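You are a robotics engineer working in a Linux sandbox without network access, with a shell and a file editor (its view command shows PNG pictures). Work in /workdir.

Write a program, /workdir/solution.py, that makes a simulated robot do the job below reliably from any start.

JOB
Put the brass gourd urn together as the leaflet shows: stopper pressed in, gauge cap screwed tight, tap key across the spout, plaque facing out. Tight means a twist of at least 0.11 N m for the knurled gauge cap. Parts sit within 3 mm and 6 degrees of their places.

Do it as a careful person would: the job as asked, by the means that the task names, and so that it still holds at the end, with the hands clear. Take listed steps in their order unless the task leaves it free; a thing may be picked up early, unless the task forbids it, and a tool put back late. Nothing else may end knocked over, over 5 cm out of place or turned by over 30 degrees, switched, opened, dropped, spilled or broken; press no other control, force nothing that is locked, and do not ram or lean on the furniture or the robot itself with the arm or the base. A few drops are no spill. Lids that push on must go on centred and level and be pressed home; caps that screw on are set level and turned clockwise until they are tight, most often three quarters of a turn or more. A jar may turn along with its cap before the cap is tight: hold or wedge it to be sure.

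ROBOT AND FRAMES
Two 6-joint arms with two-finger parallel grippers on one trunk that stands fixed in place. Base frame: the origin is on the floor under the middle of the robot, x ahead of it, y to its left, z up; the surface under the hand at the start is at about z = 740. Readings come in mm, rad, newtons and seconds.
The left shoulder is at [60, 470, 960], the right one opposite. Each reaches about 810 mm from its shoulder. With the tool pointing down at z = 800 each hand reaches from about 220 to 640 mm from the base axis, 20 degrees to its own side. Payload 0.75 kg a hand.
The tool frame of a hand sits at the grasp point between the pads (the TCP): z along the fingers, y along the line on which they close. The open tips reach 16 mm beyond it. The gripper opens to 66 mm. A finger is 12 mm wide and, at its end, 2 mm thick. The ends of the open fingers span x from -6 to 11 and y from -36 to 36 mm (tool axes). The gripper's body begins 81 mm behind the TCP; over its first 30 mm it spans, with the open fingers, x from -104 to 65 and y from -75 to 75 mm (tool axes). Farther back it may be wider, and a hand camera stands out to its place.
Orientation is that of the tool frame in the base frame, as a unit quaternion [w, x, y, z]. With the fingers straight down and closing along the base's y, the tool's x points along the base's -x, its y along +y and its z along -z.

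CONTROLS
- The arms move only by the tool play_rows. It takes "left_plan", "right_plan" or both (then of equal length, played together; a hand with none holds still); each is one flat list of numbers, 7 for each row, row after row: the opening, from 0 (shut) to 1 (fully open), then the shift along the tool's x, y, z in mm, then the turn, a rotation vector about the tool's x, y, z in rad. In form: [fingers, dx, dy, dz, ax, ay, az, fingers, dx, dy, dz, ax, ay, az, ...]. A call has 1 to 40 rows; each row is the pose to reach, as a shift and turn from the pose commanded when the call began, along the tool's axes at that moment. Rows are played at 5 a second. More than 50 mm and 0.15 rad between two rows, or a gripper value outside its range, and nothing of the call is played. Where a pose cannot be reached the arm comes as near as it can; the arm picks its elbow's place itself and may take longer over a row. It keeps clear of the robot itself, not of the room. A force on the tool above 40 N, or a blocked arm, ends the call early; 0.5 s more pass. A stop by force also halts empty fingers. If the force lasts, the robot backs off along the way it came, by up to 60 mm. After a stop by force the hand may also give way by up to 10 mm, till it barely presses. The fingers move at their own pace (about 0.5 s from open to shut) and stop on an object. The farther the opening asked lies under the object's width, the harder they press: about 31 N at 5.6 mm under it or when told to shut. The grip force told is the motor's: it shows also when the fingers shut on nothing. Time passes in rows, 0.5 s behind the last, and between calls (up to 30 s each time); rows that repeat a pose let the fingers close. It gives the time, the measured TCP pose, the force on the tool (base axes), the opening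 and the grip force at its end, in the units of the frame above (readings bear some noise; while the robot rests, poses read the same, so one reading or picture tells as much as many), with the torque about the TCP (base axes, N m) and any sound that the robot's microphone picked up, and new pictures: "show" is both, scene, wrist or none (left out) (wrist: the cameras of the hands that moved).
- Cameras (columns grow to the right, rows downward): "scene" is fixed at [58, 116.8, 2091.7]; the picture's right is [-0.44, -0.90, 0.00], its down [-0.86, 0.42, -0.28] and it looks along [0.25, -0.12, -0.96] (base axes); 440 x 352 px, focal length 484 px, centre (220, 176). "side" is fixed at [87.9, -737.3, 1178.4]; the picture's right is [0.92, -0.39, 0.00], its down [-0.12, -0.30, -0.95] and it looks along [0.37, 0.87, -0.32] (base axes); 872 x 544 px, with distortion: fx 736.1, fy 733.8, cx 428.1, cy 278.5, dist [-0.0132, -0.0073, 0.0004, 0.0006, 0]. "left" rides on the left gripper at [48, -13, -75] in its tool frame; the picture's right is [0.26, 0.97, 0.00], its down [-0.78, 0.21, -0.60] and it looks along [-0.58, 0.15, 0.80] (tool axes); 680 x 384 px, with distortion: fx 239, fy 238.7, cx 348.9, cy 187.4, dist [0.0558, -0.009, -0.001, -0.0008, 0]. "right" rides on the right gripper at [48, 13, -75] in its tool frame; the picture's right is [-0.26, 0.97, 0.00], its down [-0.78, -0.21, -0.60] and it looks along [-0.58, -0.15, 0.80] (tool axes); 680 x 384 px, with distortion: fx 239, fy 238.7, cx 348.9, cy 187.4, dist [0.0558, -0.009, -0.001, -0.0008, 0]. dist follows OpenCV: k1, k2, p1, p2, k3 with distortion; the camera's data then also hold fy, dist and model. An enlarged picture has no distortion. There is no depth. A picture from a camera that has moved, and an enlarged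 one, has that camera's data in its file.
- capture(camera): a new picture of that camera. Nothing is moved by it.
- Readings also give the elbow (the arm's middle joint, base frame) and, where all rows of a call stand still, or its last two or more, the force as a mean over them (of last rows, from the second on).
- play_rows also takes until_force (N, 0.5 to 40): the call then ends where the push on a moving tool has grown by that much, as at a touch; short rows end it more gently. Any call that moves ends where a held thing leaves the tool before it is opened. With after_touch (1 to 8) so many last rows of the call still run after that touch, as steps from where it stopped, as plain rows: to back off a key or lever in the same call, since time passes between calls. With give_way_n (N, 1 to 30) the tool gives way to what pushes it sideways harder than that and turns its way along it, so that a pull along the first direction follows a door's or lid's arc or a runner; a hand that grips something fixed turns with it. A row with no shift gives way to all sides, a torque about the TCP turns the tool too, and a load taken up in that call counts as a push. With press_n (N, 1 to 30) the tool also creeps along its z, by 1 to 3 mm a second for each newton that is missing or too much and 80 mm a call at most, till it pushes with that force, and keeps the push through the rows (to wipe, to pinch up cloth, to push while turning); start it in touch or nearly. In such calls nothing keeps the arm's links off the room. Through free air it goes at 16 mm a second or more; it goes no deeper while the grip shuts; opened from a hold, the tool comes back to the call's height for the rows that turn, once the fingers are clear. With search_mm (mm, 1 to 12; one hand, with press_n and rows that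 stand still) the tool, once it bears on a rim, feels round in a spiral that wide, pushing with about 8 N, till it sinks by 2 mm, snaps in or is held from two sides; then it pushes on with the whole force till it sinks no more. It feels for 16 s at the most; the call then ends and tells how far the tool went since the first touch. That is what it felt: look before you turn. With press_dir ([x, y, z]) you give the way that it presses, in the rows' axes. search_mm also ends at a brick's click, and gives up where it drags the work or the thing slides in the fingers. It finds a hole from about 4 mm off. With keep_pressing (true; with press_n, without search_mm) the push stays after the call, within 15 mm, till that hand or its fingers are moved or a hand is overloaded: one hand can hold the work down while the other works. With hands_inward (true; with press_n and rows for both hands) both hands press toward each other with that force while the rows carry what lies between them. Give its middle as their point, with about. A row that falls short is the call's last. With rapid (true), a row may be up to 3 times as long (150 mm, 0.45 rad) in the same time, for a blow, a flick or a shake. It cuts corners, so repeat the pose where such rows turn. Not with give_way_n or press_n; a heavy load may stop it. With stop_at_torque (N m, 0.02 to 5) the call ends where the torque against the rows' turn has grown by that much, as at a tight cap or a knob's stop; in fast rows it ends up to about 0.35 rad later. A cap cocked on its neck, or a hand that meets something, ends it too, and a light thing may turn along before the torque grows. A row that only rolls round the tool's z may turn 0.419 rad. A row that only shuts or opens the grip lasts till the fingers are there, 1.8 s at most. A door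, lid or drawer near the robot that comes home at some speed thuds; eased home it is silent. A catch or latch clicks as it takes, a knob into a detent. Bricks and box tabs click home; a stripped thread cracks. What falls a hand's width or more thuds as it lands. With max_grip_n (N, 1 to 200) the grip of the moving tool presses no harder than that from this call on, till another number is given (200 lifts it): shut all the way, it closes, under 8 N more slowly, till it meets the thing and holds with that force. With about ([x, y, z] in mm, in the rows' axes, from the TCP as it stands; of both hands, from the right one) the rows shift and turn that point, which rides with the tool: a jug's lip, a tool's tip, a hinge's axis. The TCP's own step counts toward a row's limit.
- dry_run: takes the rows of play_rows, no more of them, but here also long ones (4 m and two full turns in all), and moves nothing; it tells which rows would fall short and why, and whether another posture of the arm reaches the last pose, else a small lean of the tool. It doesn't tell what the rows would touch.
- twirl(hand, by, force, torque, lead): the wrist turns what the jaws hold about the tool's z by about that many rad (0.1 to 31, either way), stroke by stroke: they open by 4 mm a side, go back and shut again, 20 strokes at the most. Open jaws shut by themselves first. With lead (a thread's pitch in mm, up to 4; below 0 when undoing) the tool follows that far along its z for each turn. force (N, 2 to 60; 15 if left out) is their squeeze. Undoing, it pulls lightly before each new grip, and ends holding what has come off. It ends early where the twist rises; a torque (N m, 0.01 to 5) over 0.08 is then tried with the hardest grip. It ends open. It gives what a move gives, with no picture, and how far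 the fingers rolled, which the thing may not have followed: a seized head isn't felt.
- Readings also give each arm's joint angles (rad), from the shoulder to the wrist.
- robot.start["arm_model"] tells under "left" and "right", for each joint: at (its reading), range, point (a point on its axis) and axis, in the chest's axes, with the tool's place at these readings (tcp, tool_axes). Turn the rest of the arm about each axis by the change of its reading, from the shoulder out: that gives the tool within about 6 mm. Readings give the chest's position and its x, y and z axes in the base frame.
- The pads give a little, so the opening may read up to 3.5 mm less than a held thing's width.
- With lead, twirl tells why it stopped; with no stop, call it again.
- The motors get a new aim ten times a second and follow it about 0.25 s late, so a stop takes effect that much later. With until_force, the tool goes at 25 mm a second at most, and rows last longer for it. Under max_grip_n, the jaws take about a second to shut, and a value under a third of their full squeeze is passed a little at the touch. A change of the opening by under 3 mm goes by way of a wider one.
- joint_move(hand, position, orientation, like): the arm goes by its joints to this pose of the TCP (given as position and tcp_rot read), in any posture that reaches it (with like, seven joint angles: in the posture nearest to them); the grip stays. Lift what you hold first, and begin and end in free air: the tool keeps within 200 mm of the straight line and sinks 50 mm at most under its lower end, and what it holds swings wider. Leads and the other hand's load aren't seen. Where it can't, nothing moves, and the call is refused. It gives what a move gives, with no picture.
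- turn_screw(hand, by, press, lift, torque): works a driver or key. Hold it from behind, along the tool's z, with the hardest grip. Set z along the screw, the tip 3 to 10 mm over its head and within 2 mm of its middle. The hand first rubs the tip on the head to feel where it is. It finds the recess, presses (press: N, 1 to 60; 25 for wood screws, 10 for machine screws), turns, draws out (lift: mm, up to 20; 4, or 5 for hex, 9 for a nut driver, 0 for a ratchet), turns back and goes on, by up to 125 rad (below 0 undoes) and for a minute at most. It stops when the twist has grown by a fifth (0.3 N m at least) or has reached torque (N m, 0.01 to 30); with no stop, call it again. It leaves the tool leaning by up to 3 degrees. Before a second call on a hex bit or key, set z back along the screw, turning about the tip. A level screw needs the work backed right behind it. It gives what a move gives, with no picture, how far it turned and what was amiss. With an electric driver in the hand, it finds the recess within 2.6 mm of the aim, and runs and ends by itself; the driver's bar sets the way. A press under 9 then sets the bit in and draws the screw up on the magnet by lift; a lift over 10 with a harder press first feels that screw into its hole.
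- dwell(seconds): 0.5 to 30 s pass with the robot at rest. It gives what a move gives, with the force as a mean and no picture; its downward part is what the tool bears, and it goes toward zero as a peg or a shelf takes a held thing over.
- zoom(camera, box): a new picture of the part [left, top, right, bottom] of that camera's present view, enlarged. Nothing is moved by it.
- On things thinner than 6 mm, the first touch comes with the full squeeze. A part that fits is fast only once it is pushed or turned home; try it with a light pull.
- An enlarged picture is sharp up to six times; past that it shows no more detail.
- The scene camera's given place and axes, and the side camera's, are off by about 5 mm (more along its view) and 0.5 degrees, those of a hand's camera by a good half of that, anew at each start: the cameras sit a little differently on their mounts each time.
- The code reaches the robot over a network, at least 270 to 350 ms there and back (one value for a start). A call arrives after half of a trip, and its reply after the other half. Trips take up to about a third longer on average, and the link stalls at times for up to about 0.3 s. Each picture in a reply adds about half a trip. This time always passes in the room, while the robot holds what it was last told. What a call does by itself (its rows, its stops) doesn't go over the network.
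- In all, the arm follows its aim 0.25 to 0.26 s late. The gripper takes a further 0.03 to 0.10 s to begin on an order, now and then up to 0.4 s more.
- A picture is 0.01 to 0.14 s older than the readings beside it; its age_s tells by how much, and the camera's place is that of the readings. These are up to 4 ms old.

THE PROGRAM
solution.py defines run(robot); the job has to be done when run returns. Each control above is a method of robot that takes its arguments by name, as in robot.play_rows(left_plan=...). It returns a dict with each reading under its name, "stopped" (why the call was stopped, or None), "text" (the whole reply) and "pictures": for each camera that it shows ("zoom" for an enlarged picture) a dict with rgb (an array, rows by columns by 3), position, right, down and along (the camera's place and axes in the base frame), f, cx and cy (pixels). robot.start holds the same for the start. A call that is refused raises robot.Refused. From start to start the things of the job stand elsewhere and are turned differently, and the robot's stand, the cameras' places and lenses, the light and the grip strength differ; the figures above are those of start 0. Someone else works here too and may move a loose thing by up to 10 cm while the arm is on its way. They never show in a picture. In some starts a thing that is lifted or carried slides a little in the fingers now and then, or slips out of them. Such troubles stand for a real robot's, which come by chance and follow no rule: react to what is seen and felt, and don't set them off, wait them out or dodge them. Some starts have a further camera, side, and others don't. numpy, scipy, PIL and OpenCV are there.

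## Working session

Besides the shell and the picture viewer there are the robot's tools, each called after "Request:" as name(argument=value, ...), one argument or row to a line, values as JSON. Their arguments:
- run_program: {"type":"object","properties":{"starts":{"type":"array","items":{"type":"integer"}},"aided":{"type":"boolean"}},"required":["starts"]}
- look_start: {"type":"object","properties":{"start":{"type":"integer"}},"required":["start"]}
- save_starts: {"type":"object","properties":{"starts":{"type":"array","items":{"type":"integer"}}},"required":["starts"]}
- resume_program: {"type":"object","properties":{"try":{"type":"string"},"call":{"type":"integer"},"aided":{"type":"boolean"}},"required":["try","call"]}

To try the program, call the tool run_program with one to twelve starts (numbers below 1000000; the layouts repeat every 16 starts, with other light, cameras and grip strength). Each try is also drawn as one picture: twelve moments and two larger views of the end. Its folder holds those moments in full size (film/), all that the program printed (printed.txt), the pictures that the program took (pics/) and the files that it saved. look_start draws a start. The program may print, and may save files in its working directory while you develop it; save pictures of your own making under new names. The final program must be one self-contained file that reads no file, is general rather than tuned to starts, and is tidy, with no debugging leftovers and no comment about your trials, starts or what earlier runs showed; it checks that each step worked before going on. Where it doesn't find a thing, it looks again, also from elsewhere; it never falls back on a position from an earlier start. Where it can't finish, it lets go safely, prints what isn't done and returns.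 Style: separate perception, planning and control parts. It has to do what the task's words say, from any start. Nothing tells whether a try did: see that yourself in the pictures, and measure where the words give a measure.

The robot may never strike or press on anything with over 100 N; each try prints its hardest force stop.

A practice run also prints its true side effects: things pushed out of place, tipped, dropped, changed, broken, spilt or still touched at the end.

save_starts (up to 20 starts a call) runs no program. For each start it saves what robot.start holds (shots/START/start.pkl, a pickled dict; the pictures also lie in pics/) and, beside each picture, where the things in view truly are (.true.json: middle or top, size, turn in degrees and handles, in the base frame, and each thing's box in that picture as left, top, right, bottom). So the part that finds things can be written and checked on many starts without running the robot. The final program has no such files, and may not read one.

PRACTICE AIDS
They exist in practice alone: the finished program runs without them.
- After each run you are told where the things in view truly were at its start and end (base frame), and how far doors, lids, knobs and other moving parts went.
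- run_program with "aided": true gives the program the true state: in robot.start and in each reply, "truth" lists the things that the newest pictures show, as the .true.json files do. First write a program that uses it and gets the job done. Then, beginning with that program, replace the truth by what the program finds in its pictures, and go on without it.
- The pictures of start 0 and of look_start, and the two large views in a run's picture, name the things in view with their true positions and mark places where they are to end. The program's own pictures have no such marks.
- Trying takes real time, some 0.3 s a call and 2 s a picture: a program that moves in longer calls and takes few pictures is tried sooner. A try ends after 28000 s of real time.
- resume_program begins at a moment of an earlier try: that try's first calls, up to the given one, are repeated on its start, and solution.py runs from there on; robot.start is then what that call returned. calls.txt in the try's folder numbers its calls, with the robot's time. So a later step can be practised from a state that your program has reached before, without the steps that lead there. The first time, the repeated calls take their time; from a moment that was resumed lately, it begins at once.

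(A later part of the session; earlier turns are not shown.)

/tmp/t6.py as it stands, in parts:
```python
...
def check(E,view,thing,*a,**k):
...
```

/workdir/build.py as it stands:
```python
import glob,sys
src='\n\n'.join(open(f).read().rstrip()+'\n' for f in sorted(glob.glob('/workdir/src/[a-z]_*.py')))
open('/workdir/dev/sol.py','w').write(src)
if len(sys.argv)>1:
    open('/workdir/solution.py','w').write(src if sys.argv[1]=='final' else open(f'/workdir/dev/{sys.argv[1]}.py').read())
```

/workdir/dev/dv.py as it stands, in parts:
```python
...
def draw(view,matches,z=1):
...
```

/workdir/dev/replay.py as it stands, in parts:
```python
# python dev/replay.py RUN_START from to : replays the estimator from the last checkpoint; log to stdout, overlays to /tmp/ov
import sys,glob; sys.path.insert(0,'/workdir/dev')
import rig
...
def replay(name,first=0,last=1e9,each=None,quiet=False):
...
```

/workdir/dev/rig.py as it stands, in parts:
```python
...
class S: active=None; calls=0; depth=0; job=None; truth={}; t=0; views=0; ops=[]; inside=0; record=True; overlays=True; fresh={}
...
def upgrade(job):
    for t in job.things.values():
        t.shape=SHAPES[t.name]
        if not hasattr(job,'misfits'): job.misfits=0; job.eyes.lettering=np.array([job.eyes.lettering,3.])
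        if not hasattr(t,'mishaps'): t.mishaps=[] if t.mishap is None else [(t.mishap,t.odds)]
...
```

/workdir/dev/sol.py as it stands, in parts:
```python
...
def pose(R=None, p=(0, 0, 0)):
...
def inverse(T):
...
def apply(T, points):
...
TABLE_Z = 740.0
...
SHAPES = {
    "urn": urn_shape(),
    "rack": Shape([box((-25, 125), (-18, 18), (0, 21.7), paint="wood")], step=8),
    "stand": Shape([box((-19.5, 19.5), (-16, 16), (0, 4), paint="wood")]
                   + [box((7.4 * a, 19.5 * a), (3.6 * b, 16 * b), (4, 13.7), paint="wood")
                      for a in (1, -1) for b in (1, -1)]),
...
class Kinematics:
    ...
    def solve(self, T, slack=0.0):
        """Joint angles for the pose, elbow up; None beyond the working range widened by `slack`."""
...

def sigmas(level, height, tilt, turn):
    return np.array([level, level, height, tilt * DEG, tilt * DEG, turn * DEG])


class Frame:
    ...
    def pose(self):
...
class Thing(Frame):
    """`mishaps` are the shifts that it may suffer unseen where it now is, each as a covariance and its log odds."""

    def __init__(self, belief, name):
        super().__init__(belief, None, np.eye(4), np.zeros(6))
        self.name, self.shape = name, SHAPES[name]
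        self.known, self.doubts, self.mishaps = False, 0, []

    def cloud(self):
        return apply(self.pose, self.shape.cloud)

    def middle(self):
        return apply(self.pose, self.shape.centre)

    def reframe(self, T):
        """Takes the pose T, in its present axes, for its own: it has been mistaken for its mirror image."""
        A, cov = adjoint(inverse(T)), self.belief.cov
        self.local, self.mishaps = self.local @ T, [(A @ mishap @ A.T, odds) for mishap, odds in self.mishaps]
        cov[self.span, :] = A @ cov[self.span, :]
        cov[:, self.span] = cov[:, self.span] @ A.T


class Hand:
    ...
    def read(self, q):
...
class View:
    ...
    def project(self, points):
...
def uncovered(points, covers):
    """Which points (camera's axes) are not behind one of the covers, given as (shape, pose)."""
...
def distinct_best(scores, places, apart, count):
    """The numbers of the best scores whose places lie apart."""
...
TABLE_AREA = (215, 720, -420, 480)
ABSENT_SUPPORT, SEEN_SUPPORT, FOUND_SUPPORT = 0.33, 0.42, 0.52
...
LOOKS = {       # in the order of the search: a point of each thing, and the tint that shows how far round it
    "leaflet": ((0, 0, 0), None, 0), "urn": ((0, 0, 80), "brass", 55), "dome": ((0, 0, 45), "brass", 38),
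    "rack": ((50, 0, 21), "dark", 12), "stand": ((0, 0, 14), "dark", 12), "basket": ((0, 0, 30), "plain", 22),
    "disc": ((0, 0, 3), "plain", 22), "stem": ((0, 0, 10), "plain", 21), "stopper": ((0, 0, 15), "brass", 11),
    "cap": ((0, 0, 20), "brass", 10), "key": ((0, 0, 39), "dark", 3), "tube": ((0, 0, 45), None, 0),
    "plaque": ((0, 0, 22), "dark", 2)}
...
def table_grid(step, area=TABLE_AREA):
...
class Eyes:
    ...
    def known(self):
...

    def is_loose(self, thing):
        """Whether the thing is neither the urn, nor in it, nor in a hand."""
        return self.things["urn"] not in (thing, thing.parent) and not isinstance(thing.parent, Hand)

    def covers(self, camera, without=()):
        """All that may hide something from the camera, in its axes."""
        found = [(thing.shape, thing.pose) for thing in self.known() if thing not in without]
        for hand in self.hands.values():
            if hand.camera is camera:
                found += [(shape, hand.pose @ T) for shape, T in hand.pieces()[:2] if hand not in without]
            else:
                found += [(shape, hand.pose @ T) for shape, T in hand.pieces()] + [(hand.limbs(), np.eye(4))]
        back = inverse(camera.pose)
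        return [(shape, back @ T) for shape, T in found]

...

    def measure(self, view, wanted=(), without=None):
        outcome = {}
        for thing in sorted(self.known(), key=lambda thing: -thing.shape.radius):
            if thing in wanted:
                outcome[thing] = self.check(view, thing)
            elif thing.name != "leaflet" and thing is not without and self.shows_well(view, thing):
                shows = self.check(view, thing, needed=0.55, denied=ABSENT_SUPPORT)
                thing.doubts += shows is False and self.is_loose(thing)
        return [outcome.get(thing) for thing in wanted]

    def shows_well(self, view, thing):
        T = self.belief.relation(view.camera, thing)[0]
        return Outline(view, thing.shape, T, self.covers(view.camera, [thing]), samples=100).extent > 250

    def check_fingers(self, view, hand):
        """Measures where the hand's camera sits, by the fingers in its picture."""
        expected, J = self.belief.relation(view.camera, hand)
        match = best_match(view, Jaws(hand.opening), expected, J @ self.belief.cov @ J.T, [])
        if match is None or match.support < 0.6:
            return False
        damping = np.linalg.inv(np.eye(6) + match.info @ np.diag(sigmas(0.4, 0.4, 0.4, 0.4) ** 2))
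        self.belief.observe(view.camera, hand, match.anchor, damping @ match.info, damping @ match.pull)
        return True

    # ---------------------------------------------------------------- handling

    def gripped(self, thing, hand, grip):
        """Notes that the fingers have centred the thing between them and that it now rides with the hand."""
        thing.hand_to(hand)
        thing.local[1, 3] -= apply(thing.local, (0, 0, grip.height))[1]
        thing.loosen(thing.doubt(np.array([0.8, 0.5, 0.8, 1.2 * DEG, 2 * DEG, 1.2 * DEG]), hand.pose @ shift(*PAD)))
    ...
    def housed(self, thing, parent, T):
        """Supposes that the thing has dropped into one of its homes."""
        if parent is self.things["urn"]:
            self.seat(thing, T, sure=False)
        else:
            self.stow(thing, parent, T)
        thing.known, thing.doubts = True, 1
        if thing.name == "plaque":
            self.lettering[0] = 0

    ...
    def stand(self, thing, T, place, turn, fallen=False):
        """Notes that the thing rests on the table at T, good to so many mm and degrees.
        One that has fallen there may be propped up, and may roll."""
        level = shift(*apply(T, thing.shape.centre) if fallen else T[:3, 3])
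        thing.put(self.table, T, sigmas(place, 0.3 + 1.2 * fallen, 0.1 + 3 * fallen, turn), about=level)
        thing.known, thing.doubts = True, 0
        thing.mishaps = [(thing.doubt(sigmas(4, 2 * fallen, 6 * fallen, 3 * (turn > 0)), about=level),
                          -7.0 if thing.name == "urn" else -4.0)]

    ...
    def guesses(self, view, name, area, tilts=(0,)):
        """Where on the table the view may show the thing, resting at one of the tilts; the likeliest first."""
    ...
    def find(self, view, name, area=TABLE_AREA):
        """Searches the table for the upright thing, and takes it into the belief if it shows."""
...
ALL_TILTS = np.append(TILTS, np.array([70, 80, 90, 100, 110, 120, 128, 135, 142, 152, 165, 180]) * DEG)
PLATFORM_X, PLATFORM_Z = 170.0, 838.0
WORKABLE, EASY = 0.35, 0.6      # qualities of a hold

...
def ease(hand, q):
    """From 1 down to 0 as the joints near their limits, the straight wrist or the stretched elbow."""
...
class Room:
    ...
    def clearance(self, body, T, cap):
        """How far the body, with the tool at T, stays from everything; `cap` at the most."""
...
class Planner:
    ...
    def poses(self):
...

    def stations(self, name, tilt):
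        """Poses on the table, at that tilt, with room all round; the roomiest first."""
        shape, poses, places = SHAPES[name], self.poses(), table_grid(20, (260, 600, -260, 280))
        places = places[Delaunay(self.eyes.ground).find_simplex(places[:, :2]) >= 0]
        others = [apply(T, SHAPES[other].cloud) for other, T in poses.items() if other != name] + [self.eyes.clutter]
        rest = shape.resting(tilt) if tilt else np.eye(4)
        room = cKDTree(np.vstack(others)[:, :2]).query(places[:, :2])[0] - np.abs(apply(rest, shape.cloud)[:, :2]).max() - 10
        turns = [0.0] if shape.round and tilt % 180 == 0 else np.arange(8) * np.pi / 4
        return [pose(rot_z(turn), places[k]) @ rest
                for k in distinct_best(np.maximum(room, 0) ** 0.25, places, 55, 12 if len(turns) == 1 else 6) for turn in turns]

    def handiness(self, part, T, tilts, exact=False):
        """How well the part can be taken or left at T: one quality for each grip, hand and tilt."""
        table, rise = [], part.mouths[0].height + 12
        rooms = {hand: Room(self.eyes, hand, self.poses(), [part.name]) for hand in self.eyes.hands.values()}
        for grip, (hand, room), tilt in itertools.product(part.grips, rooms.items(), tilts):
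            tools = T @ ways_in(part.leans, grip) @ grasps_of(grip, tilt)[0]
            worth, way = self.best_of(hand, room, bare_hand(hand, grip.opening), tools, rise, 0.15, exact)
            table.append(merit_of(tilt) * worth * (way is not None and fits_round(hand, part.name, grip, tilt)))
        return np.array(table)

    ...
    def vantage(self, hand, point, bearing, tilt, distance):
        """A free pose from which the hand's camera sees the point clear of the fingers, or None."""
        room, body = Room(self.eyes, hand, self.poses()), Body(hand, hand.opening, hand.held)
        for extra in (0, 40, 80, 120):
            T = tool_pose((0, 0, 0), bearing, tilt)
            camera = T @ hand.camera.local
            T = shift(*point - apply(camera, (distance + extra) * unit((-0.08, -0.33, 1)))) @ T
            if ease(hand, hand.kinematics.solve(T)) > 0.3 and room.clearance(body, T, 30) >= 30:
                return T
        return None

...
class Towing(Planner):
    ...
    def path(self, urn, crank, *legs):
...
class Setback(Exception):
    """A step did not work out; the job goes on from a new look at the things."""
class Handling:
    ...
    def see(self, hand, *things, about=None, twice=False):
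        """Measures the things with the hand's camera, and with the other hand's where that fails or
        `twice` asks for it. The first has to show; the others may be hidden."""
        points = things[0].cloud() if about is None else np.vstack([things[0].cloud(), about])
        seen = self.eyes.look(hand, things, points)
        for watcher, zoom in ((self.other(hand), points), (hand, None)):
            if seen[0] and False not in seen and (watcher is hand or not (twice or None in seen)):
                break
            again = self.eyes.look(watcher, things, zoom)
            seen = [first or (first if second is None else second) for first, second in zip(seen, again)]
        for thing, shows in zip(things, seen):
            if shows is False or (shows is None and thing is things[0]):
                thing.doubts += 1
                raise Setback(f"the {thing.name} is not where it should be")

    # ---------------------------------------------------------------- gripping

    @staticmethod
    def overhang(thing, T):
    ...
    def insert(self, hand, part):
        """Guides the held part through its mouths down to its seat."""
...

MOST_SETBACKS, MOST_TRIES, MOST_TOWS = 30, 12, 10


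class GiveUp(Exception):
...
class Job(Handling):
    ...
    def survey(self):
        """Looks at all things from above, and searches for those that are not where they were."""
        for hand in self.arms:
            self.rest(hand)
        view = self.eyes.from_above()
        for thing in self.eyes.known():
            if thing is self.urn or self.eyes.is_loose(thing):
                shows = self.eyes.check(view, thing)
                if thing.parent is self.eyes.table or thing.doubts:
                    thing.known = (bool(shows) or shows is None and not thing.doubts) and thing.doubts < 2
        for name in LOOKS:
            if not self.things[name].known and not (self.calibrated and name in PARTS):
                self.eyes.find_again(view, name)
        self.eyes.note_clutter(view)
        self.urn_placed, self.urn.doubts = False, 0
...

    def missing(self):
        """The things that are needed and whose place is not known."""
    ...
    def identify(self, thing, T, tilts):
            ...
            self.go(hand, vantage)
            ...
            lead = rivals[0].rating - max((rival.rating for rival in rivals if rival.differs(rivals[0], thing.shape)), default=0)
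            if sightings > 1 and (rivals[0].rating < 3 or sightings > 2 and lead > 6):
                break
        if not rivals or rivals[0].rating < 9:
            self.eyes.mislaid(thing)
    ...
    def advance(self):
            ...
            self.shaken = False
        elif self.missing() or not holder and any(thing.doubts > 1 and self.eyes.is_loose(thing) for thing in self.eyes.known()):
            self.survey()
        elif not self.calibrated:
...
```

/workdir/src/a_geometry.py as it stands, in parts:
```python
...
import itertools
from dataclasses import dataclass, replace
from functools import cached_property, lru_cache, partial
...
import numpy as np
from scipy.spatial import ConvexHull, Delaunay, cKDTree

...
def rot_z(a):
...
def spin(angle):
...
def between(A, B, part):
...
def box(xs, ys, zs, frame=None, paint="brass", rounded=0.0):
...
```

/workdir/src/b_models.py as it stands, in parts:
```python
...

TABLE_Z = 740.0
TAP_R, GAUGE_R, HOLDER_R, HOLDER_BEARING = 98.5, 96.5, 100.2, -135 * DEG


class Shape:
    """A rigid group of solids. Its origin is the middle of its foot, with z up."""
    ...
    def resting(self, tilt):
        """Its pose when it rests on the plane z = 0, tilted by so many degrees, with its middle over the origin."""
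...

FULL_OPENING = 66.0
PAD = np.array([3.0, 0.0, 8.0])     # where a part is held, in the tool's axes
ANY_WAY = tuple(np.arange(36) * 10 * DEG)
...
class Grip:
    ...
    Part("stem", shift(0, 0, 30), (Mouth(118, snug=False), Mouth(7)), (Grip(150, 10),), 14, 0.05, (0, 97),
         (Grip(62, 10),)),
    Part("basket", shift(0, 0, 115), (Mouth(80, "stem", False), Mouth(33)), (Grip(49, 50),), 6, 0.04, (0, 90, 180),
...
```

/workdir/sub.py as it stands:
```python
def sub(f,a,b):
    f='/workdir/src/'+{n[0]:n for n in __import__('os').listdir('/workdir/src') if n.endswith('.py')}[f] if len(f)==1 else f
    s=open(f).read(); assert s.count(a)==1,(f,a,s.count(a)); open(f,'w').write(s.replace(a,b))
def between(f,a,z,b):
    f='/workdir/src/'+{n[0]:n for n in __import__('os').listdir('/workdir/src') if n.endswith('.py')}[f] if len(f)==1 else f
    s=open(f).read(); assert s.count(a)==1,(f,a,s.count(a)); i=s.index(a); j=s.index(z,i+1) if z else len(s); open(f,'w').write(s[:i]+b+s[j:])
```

View /tmp/m.png

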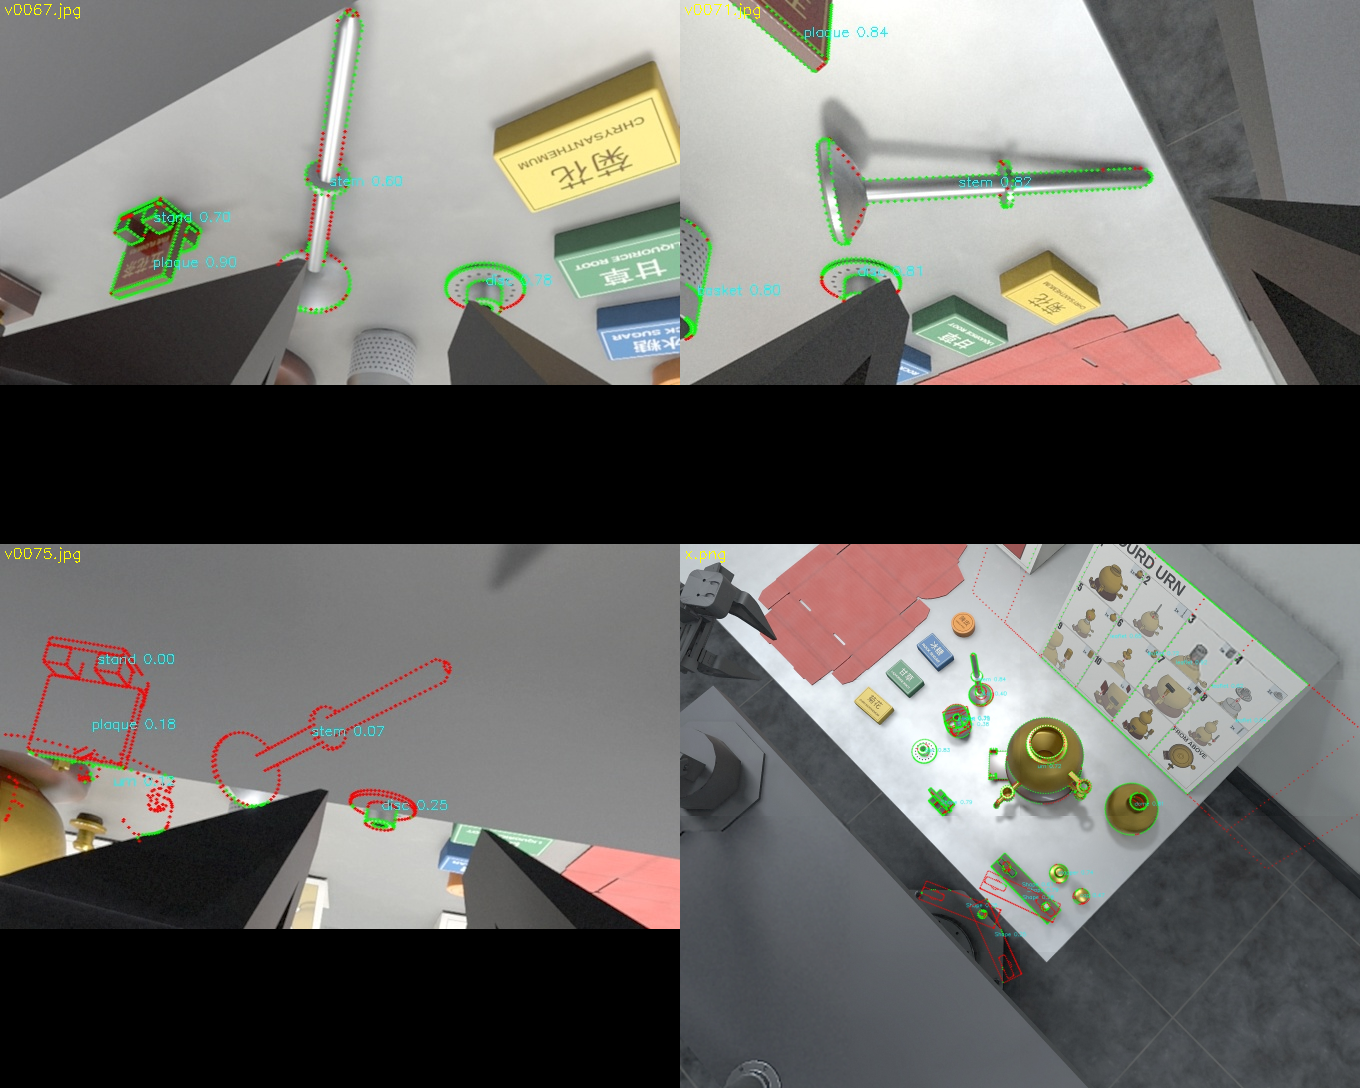

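```bash
cd /workdir && cat > /tmp/t10.py <<'E'
import sys; sys.path.insert(0,'/workdir/dev')
from replay import *
import dv
job=replay('43_47',4,18,quiet=True); E=job.eyes; v=job.view
for n in ('stopper','cap'):
    E.things[n].known=False; gs=E.guesses(v,n,TABLE_AREA); print(n,S.truth[n]['centre'],[(g.pose[:2,3].round(),round(g.rating,2),round(g.match.support,2)) for g in gs]); 
    if n=='stopper': E.find(v,n)
g=gs[0]; c=v.project(apply(inverse(v.camera.pose),np.array([396.,-157,758]))).astype(int)
a=cv2.resize(v.rgb[c[1]-90:c[1]+70,c[0]-110:c[0]+70],None,fx=3,fy=3,interpolation=cv2.INTER_CUBIC)
b=cv2.resize(dv.draw(v,[('cap',g.match) for g in gs])[c[1]-90:c[1]+70,c[0]-110:c[0]+70],None,fx=3,fy=3)
cv2.imwrite('/tmp/m.png',np.hstack([a,b])[...,::-1])
E
python /tmp/t10.py
```

```text
stopper [398.0, -99.0, 759.0] [(array([ 404., -102.]), 0.78, 0.78), (array([ 617., -111.]), 0.56, 0.56), (array([557., -15.]), 0.48, 0.48)]
cap [396.0, -157.0, 758.0] [(array([443.,  81.]), 0.65, 0.65), (array([476.,  99.]), 0.63, 0.63), (array([ 401., -162.]), 0.59, 0.59), (array([557., -18.]), 0.47, 0.47), (array([ 614., -114.]), 0.41, 0.41)]
```

View /tmp/m.png

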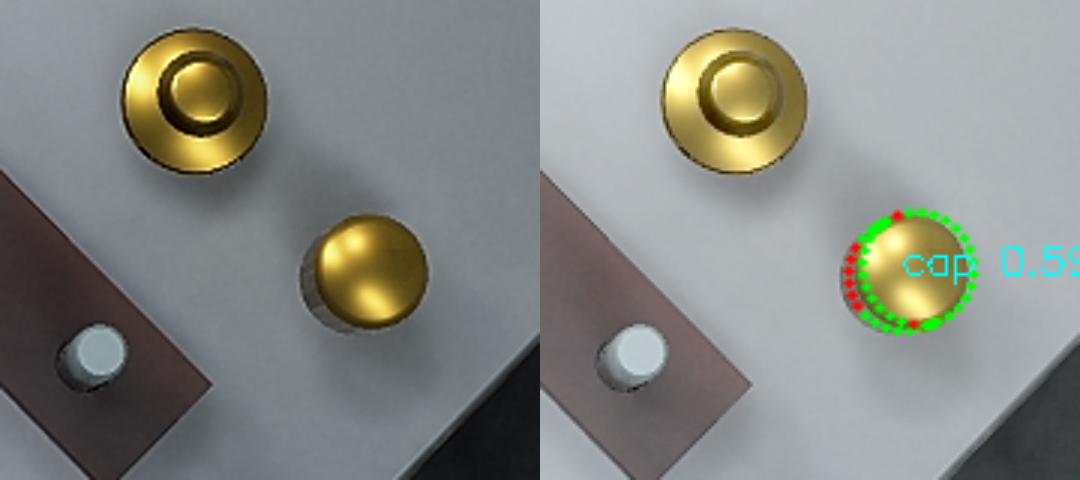

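```bash
cd /workdir && head -30 src/a_geometry.py && python - <<'E'
from sub import *
sub('g','PLATFORM_X, PLATFORM_Z = 170.0, 838.0\n','')
sub('b','TABLE_Z = 740.0\n','''TABLE_Z = 740.0
PLATFORM_X, PLATFORM_Z = 170.0, 838.0       # the front and top of what the robot's arms stand on
''')
sub('b','''FULL_OPENING = 66.0
''','''PLATFORM = Shape([box((-200, PLATFORM_X), (-700, 700), (TABLE_Z, PLATFORM_Z))], step=200)
FULL_OPENING = 66.0
''')
sub('f','''        found = [(thing.shape, thing.pose) for thing in self.known() if thing not in without]
''','''        found = [(thing.shape, thing.pose) for thing in self.known() if thing not in without] + [(PLATFORM, np.eye(4))]
''')
sub('g','''            if ease(hand, hand.kinematics.solve(T)) > 0.3 and room.clearance(body, T, 30) >= 30:
                return T
''','''            back = inverse(T @ hand.camera.local)
            if (ease(hand, hand.kinematics.solve(T)) > 0.3 and room.clearance(body, T, 30) >= 30
                    and uncovered(apply(back, point[None] - (25, 0, 0)), [(PLATFORM, back)]).all()):
                return T
''')
# consensus
sub('d','''def sigmas(level''','''def remember(objects):
    """A function that puts the objects back into their present state."""
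    states = [(vars(item), {key: copy(value) if isinstance(value, np.ndarray) else value
                            for key, value in vars(item).items()}) for item in objects]
    return lambda: [live.update(state) for live, state in states]


def sigmas(level''')
sub('d','''    """`mishaps` are the shifts that it may suffer unseen where it now is, each as a covariance and its log odds."""''',
'''    """`mishaps` are the shifts that it may suffer unseen where it now is, each as a covariance and its log odds.
    `doubts` counts the steps with it that failed, `denials` the last looks in a row that found its place empty."""''')
sub('d','self.known, self.doubts, self.mishaps = False, 0, []','self.known, self.doubts, self.denials, self.mishaps = False, 0, 0, []')
between('f','    def measure(self, view, wanted=(), without=None):','    def shows_well(','''    def measure(self, view, wanted=(), without=None):
        """Measures thing after thing, the largest first. The first also tells where the camera is; if most others
        are then not found, it may have been moved itself, and another order is tried."""
        things = [thing for thing in sorted(self.known(), key=lambda thing: -thing.shape.radius)
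                  if thing in wanted or thing.name != "leaflet" and thing is not without and self.shows_well(view, thing)]
        state = [self, self.belief, *self.belief.frames]
        undo, outcome = remember(state), self.measure_each(view, things, wanted)
        later = [thing for thing in things[1:] if thing.parent is not things[0]]
        votes = [outcome[thing] for thing in later]
        if votes.count(False) > votes.count(True) and outcome[things[0]]:
            redo = remember(state)
            undo()
            second = self.measure_each(view, later + [thing for thing in things if thing not in later], wanted)
            if [second[thing] for thing in later].count(True) > votes.count(True) + (second[things[0]] is not True):
                outcome = second
            else:
                redo()
        for thing, shows in outcome.items():
            thing.denials = 0 if shows else thing.denials + (shows is False)
        return [outcome.get(thing) for thing in wanted]

    def measure_each(self, view, things, wanted):
        return {thing: self.check(view, thing) if thing in wanted else self.check(view, thing, 0.55, ABSENT_SUPPORT)
                for thing in things}

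    def astray(self):
        """The things on the table that seem to have left their places."""
        return [thing for thing in self.known() if thing.denials > 1 and self.is_loose(thing)]

''')
between('f','    def is_loose(self, thing):','    def covers(','''    def is_loose(self, thing):
        """Whether the thing is neither in the urn nor in a hand."""
        return thing.parent is not self.things["urn"] and not isinstance(thing.parent, Hand)

''')
sub('f','''        thing.known, thing.doubts = True, 0
''','''        thing.known, thing.doubts, thing.denials = True, 0, 0
''')
sub('f','''        thing.known, thing.doubts = True, 1
''','''        thing.known, thing.doubts, thing.denials = True, 1, 0
''')
between('j','        for thing in self.eyes.known():\n            if thing is self.urn','        for name in LOOKS:','''        for thing in filter(self.eyes.is_loose, self.eyes.known()):
            if max(thing.doubts, thing.denials) > 1:
                thing.known = False
            elif thing.parent is self.eyes.table or thing.doubts:
                shows = self.eyes.check(view, thing)
                thing.known = bool(shows) or shows is None and not thing.doubts
''')
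sub('j','''        elif self.missing() or not holder and any(thing.doubts > 1 and self.eyes.is_loose(thing) for thing in self.eyes.known()):
''','''        elif self.missing() or not holder and self.eyes.astray():
''')
sub('i','''                raise Setback(f"the {thing.name} is not where it should be")

''','''                raise Setback(f"the {thing.name} is not where it should be")
        if self.urn in self.eyes.astray():
            raise Setback("the urn has been moved")

''')
sub('j','''            if sightings > 1 and (rivals[0].rating < 3 or sightings > 2 and lead > 6):
                break
        if not rivals or rivals[0].rating < 9:''','''            if sightings > 1 and rivals[0].rating < 3 or sightings > 2 and rivals[0].rating > CONVINCING and lead > 6:
                break
        if not rivals or rivals[0].rating < CONVINCING:''')
sub('j','MOST_SETBACKS, MOST_TRIES, MOST_TOWS = 30, 12, 10\n','''MOST_SETBACKS, MOST_TRIES, MOST_TOWS = 30, 12, 10
CONVINCING = 15.0       # the rating at which a guess is taken for true
''')
between('g','    def stations(self, name, tilt):','    def handiness(','''    def stations(self, name, tilt):
        """Poses on the table, at that tilt, with room all round and away from its edges; the roomiest first."""
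        shape, places, edges = SHAPES[name], table_grid(20, (260, 600, -260, 280)), ConvexHull(self.eyes.ground).equations
        others = [apply(T, SHAPES[other].cloud) for other, T in self.poses().items() if other != name]
        others = cKDTree(np.vstack(others + [self.eyes.clutter])[:, :2])
        rest, found = shape.resting(tilt) if tilt else np.eye(4), []
        turns = [0.0] if shape.round and tilt % 180 == 0 else np.arange(8) * np.pi / 4
        for turn in turns:
            outline = apply(spin(turn) @ rest, shape.cloud)[:, :2]
            points = places[:, None, :2] + outline[ConvexHull(outline).vertices]
            inward = -(points @ edges[:, :2].T + edges[:, 2]).max(2)
            room = np.minimum(others.query(points)[0], inward + 25).min(1) - 10
            found += [(room[k], pose(rot_z(turn), places[k]) @ rest)
                      for k in distinct_best(np.maximum(room, 0) ** 0.25, places, 55, 12 if len(turns) == 1 else 6)]
        return [T for _, T in sorted(found, key=lambda entry: -entry[0])]

''')
sub('b','(Grip(62, 10),)),','(Grip(62, 10), Grip(28, 10), Grip(4, 46))),')
sub('a','Delaunay','ConvexHull') if 'ConvexHull' not in open('src/a_geometry.py').read() else sub('a',', Delaunay','')
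sub('a','from dataclasses','from copy import copy\nfrom dataclasses')
sub('/workdir/dev/rig.py',"        t.shape=SHAPES[t.name]\n","        t.shape=SHAPES[t.name]; t.__dict__.setdefault('denials',0)\n")
E
grep -n 'Delaunay\|ConvexHull' src/*.py; python build.py t_run; python dev/replay.py 43_35 15 28 | cut -c1-200
```

```text
"""Assembles the brass gourd urn with two arms, guided by their cameras."""
import copy
import heapq
import itertools
from dataclasses import dataclass, replace
from functools import cached_property, lru_cache, partial

import cv2
import numpy as np
from scipy.spatial import ConvexHull, Delaunay, cKDTree

# ======================================================================
# Geometry: poses are 4 x 4 matrices, lengths mm, angles rad
# ======================================================================

UP = np.array([0.0, 0.0, 1.0])
DEG = np.pi / 180
CREASE, RIM, LINE = range(3)        # kinds of edges


def unit(v):
    v = np.asarray(v, float)
    return v / np.maximum(np.linalg.norm(v, axis=-1, keepdims=True), 1e-12)


def rot(vector):
    return cv2.Rodrigues(np.asarray(vector, float))[0]


def rot_vector(R):
src/a_geometry.py:11:from scipy.spatial import ConvexHull, cKDTree
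src/a_geometry.py:233:        hull = ConvexHull(self.corners)
src/g_planning.py:222:        shape, places, edges = SHAPES[name], table_grid(20, (260, 600, -260, 280)), ConvexHull(self.eyes.ground).equations
src/g_planning.py:229:            points = places[:, None, :2] + outline[ConvexHull(outline).vertices]Traceback (most recent call last):
  File "/workdir/dev/replay.py", line 43, in <module>
    replay(sys.argv[1],*map(int,sys.argv[2:]))
    ~~~~~~^^^^^^^^^^^^^^^^^^^^^^^^^^^^^^^^^^^^
  File "/workdir/dev/replay.py", line 36, in replay
    r=getattr(dec(who) if who else E,n)(*a,**k)
  File "/workdir/dev/rig.py", line 40, in g
    try: r=f(self,*a,**k)
           ~^^^^^^^^^^^^^
  File "/workdir/dev/rig.py", line 59, in g
    try: return f(*a,**k) if static else f(self,*a,**k)
                                         ~^^^^^^^^^^^^^
  File "/workdir/dev/sol.py", line 1228, in look
    self.check_fingers(view, hand)
    ~~~~~~~~~~~~~~~~~~^^^^^^^^^^^^
  File "/workdir/dev/sol.py", line 1267, in check_fingers
    match = best_match(view, Jaws(hand.opening), expected, J @ self.belief.cov @ J.T, [])
                             ~~~~^^^^^^^^^^^^^^
  File "/workdir/dev/sol.py", line 498, in __init__
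    super().__init__([solid.moved(shift(0, side * opening / 2, 0)) for side in (1, -1)
                      ~~~~~~~~~~~^^^^^^^^^^^^^^^^^^^^^^^^^^^^^^^^^
  File "/workdir/dev/sol.py", line 155, in moved
    twin = copy.copy(self)
           ^^^^^^^^^
AttributeError: 'function' object has no attribute 'copy'
```

```bash
cd /workdir && python - <<'E'
from sub import *
sub('a','from copy import copy\n','')
sub('d','{key: copy(value) if','{key: value.copy() if')
E
python build.py t_run; python dev/replay.py 43_35 15 28 | cut -c1-200; python dev/replay.py 42_28 255 280 | cut -c1-150
```

```text
  16 look Jaws.84 urn.63 basket.58 stand.81 dH6.9
  18 look Jaws.77 urn.68 stem.59 rack.91 dH3.3
  20 look Jaws.84 urn.64 basket.61 dH5.2
  21 look Jaws.84 urn.63 stem.78 dome.78 dH14.0
  25 look Jaws.86 urn.60! stem.34 dome.18 basket.24 stem.76 dome.82 basket.58 urn.22 dH12.4
  27 look Jaws.84 urn.12 stem.77 basket.38 stand.63 dH3.0
 258 look urn.77 dome.86! dH0.7 in[0 -1 1] t34/-1
 261 look urn.73 dome.88 dH1.1
 262 OTHER urn.73 rack.89 dome.76 plaque.24 stand.58 dH0.1
 267 look urn.75 dome.87 plaque.21 stand.75 dH1.7
 268 OTHER rack.95 dome.84 tube.82 key.90 dH1.3
 271 look urn.79 dome.85 plaque.19 stand.83 dH0.2
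 273 look urn.77 dome.78 plaque.21 dH0.2
 278 look urn.65 dome.80 plaque.27 dH2.1 in[1 0 1] t38/0
 279 OTHER rack.95 dome.89 tube.83 key.92 dH0.3 in[1 0 1] t38/0
```

```bash
cd /workdir && ls && wc -l src/*.py && cat build.py
```

```text
build.py
dev
lg.sh
lo.sh
m.py
mont.py
pics
res.sh
runs
shots
show.py
solution.py
src
start0
sub.py
summ.py
   311 src/a_geometry.py
   209 src/b_models.py
    72 src/c_kinematics.py
   185 src/d_belief.py
   240 src/e_vision.py
   440 src/f_eyes.py
   463 src/g_planning.py
   207 src/h_control.py
   308 src/i_handling.py
   289 src/j_job.py
  2724 total
import glob,sys
src='\n\n'.join(open(f).read().rstrip()+'\n' for f in sorted(glob.glob('/workdir/src/[a-z]_*.py')))
open('/workdir/dev/sol.py','w').write(src)
if len(sys.argv)>1:
    open('/workdir/solution.py','w').write(src if sys.argv[1]=='final' else open(f'/workdir/dev/{sys.argv[1]}.py').read())
```

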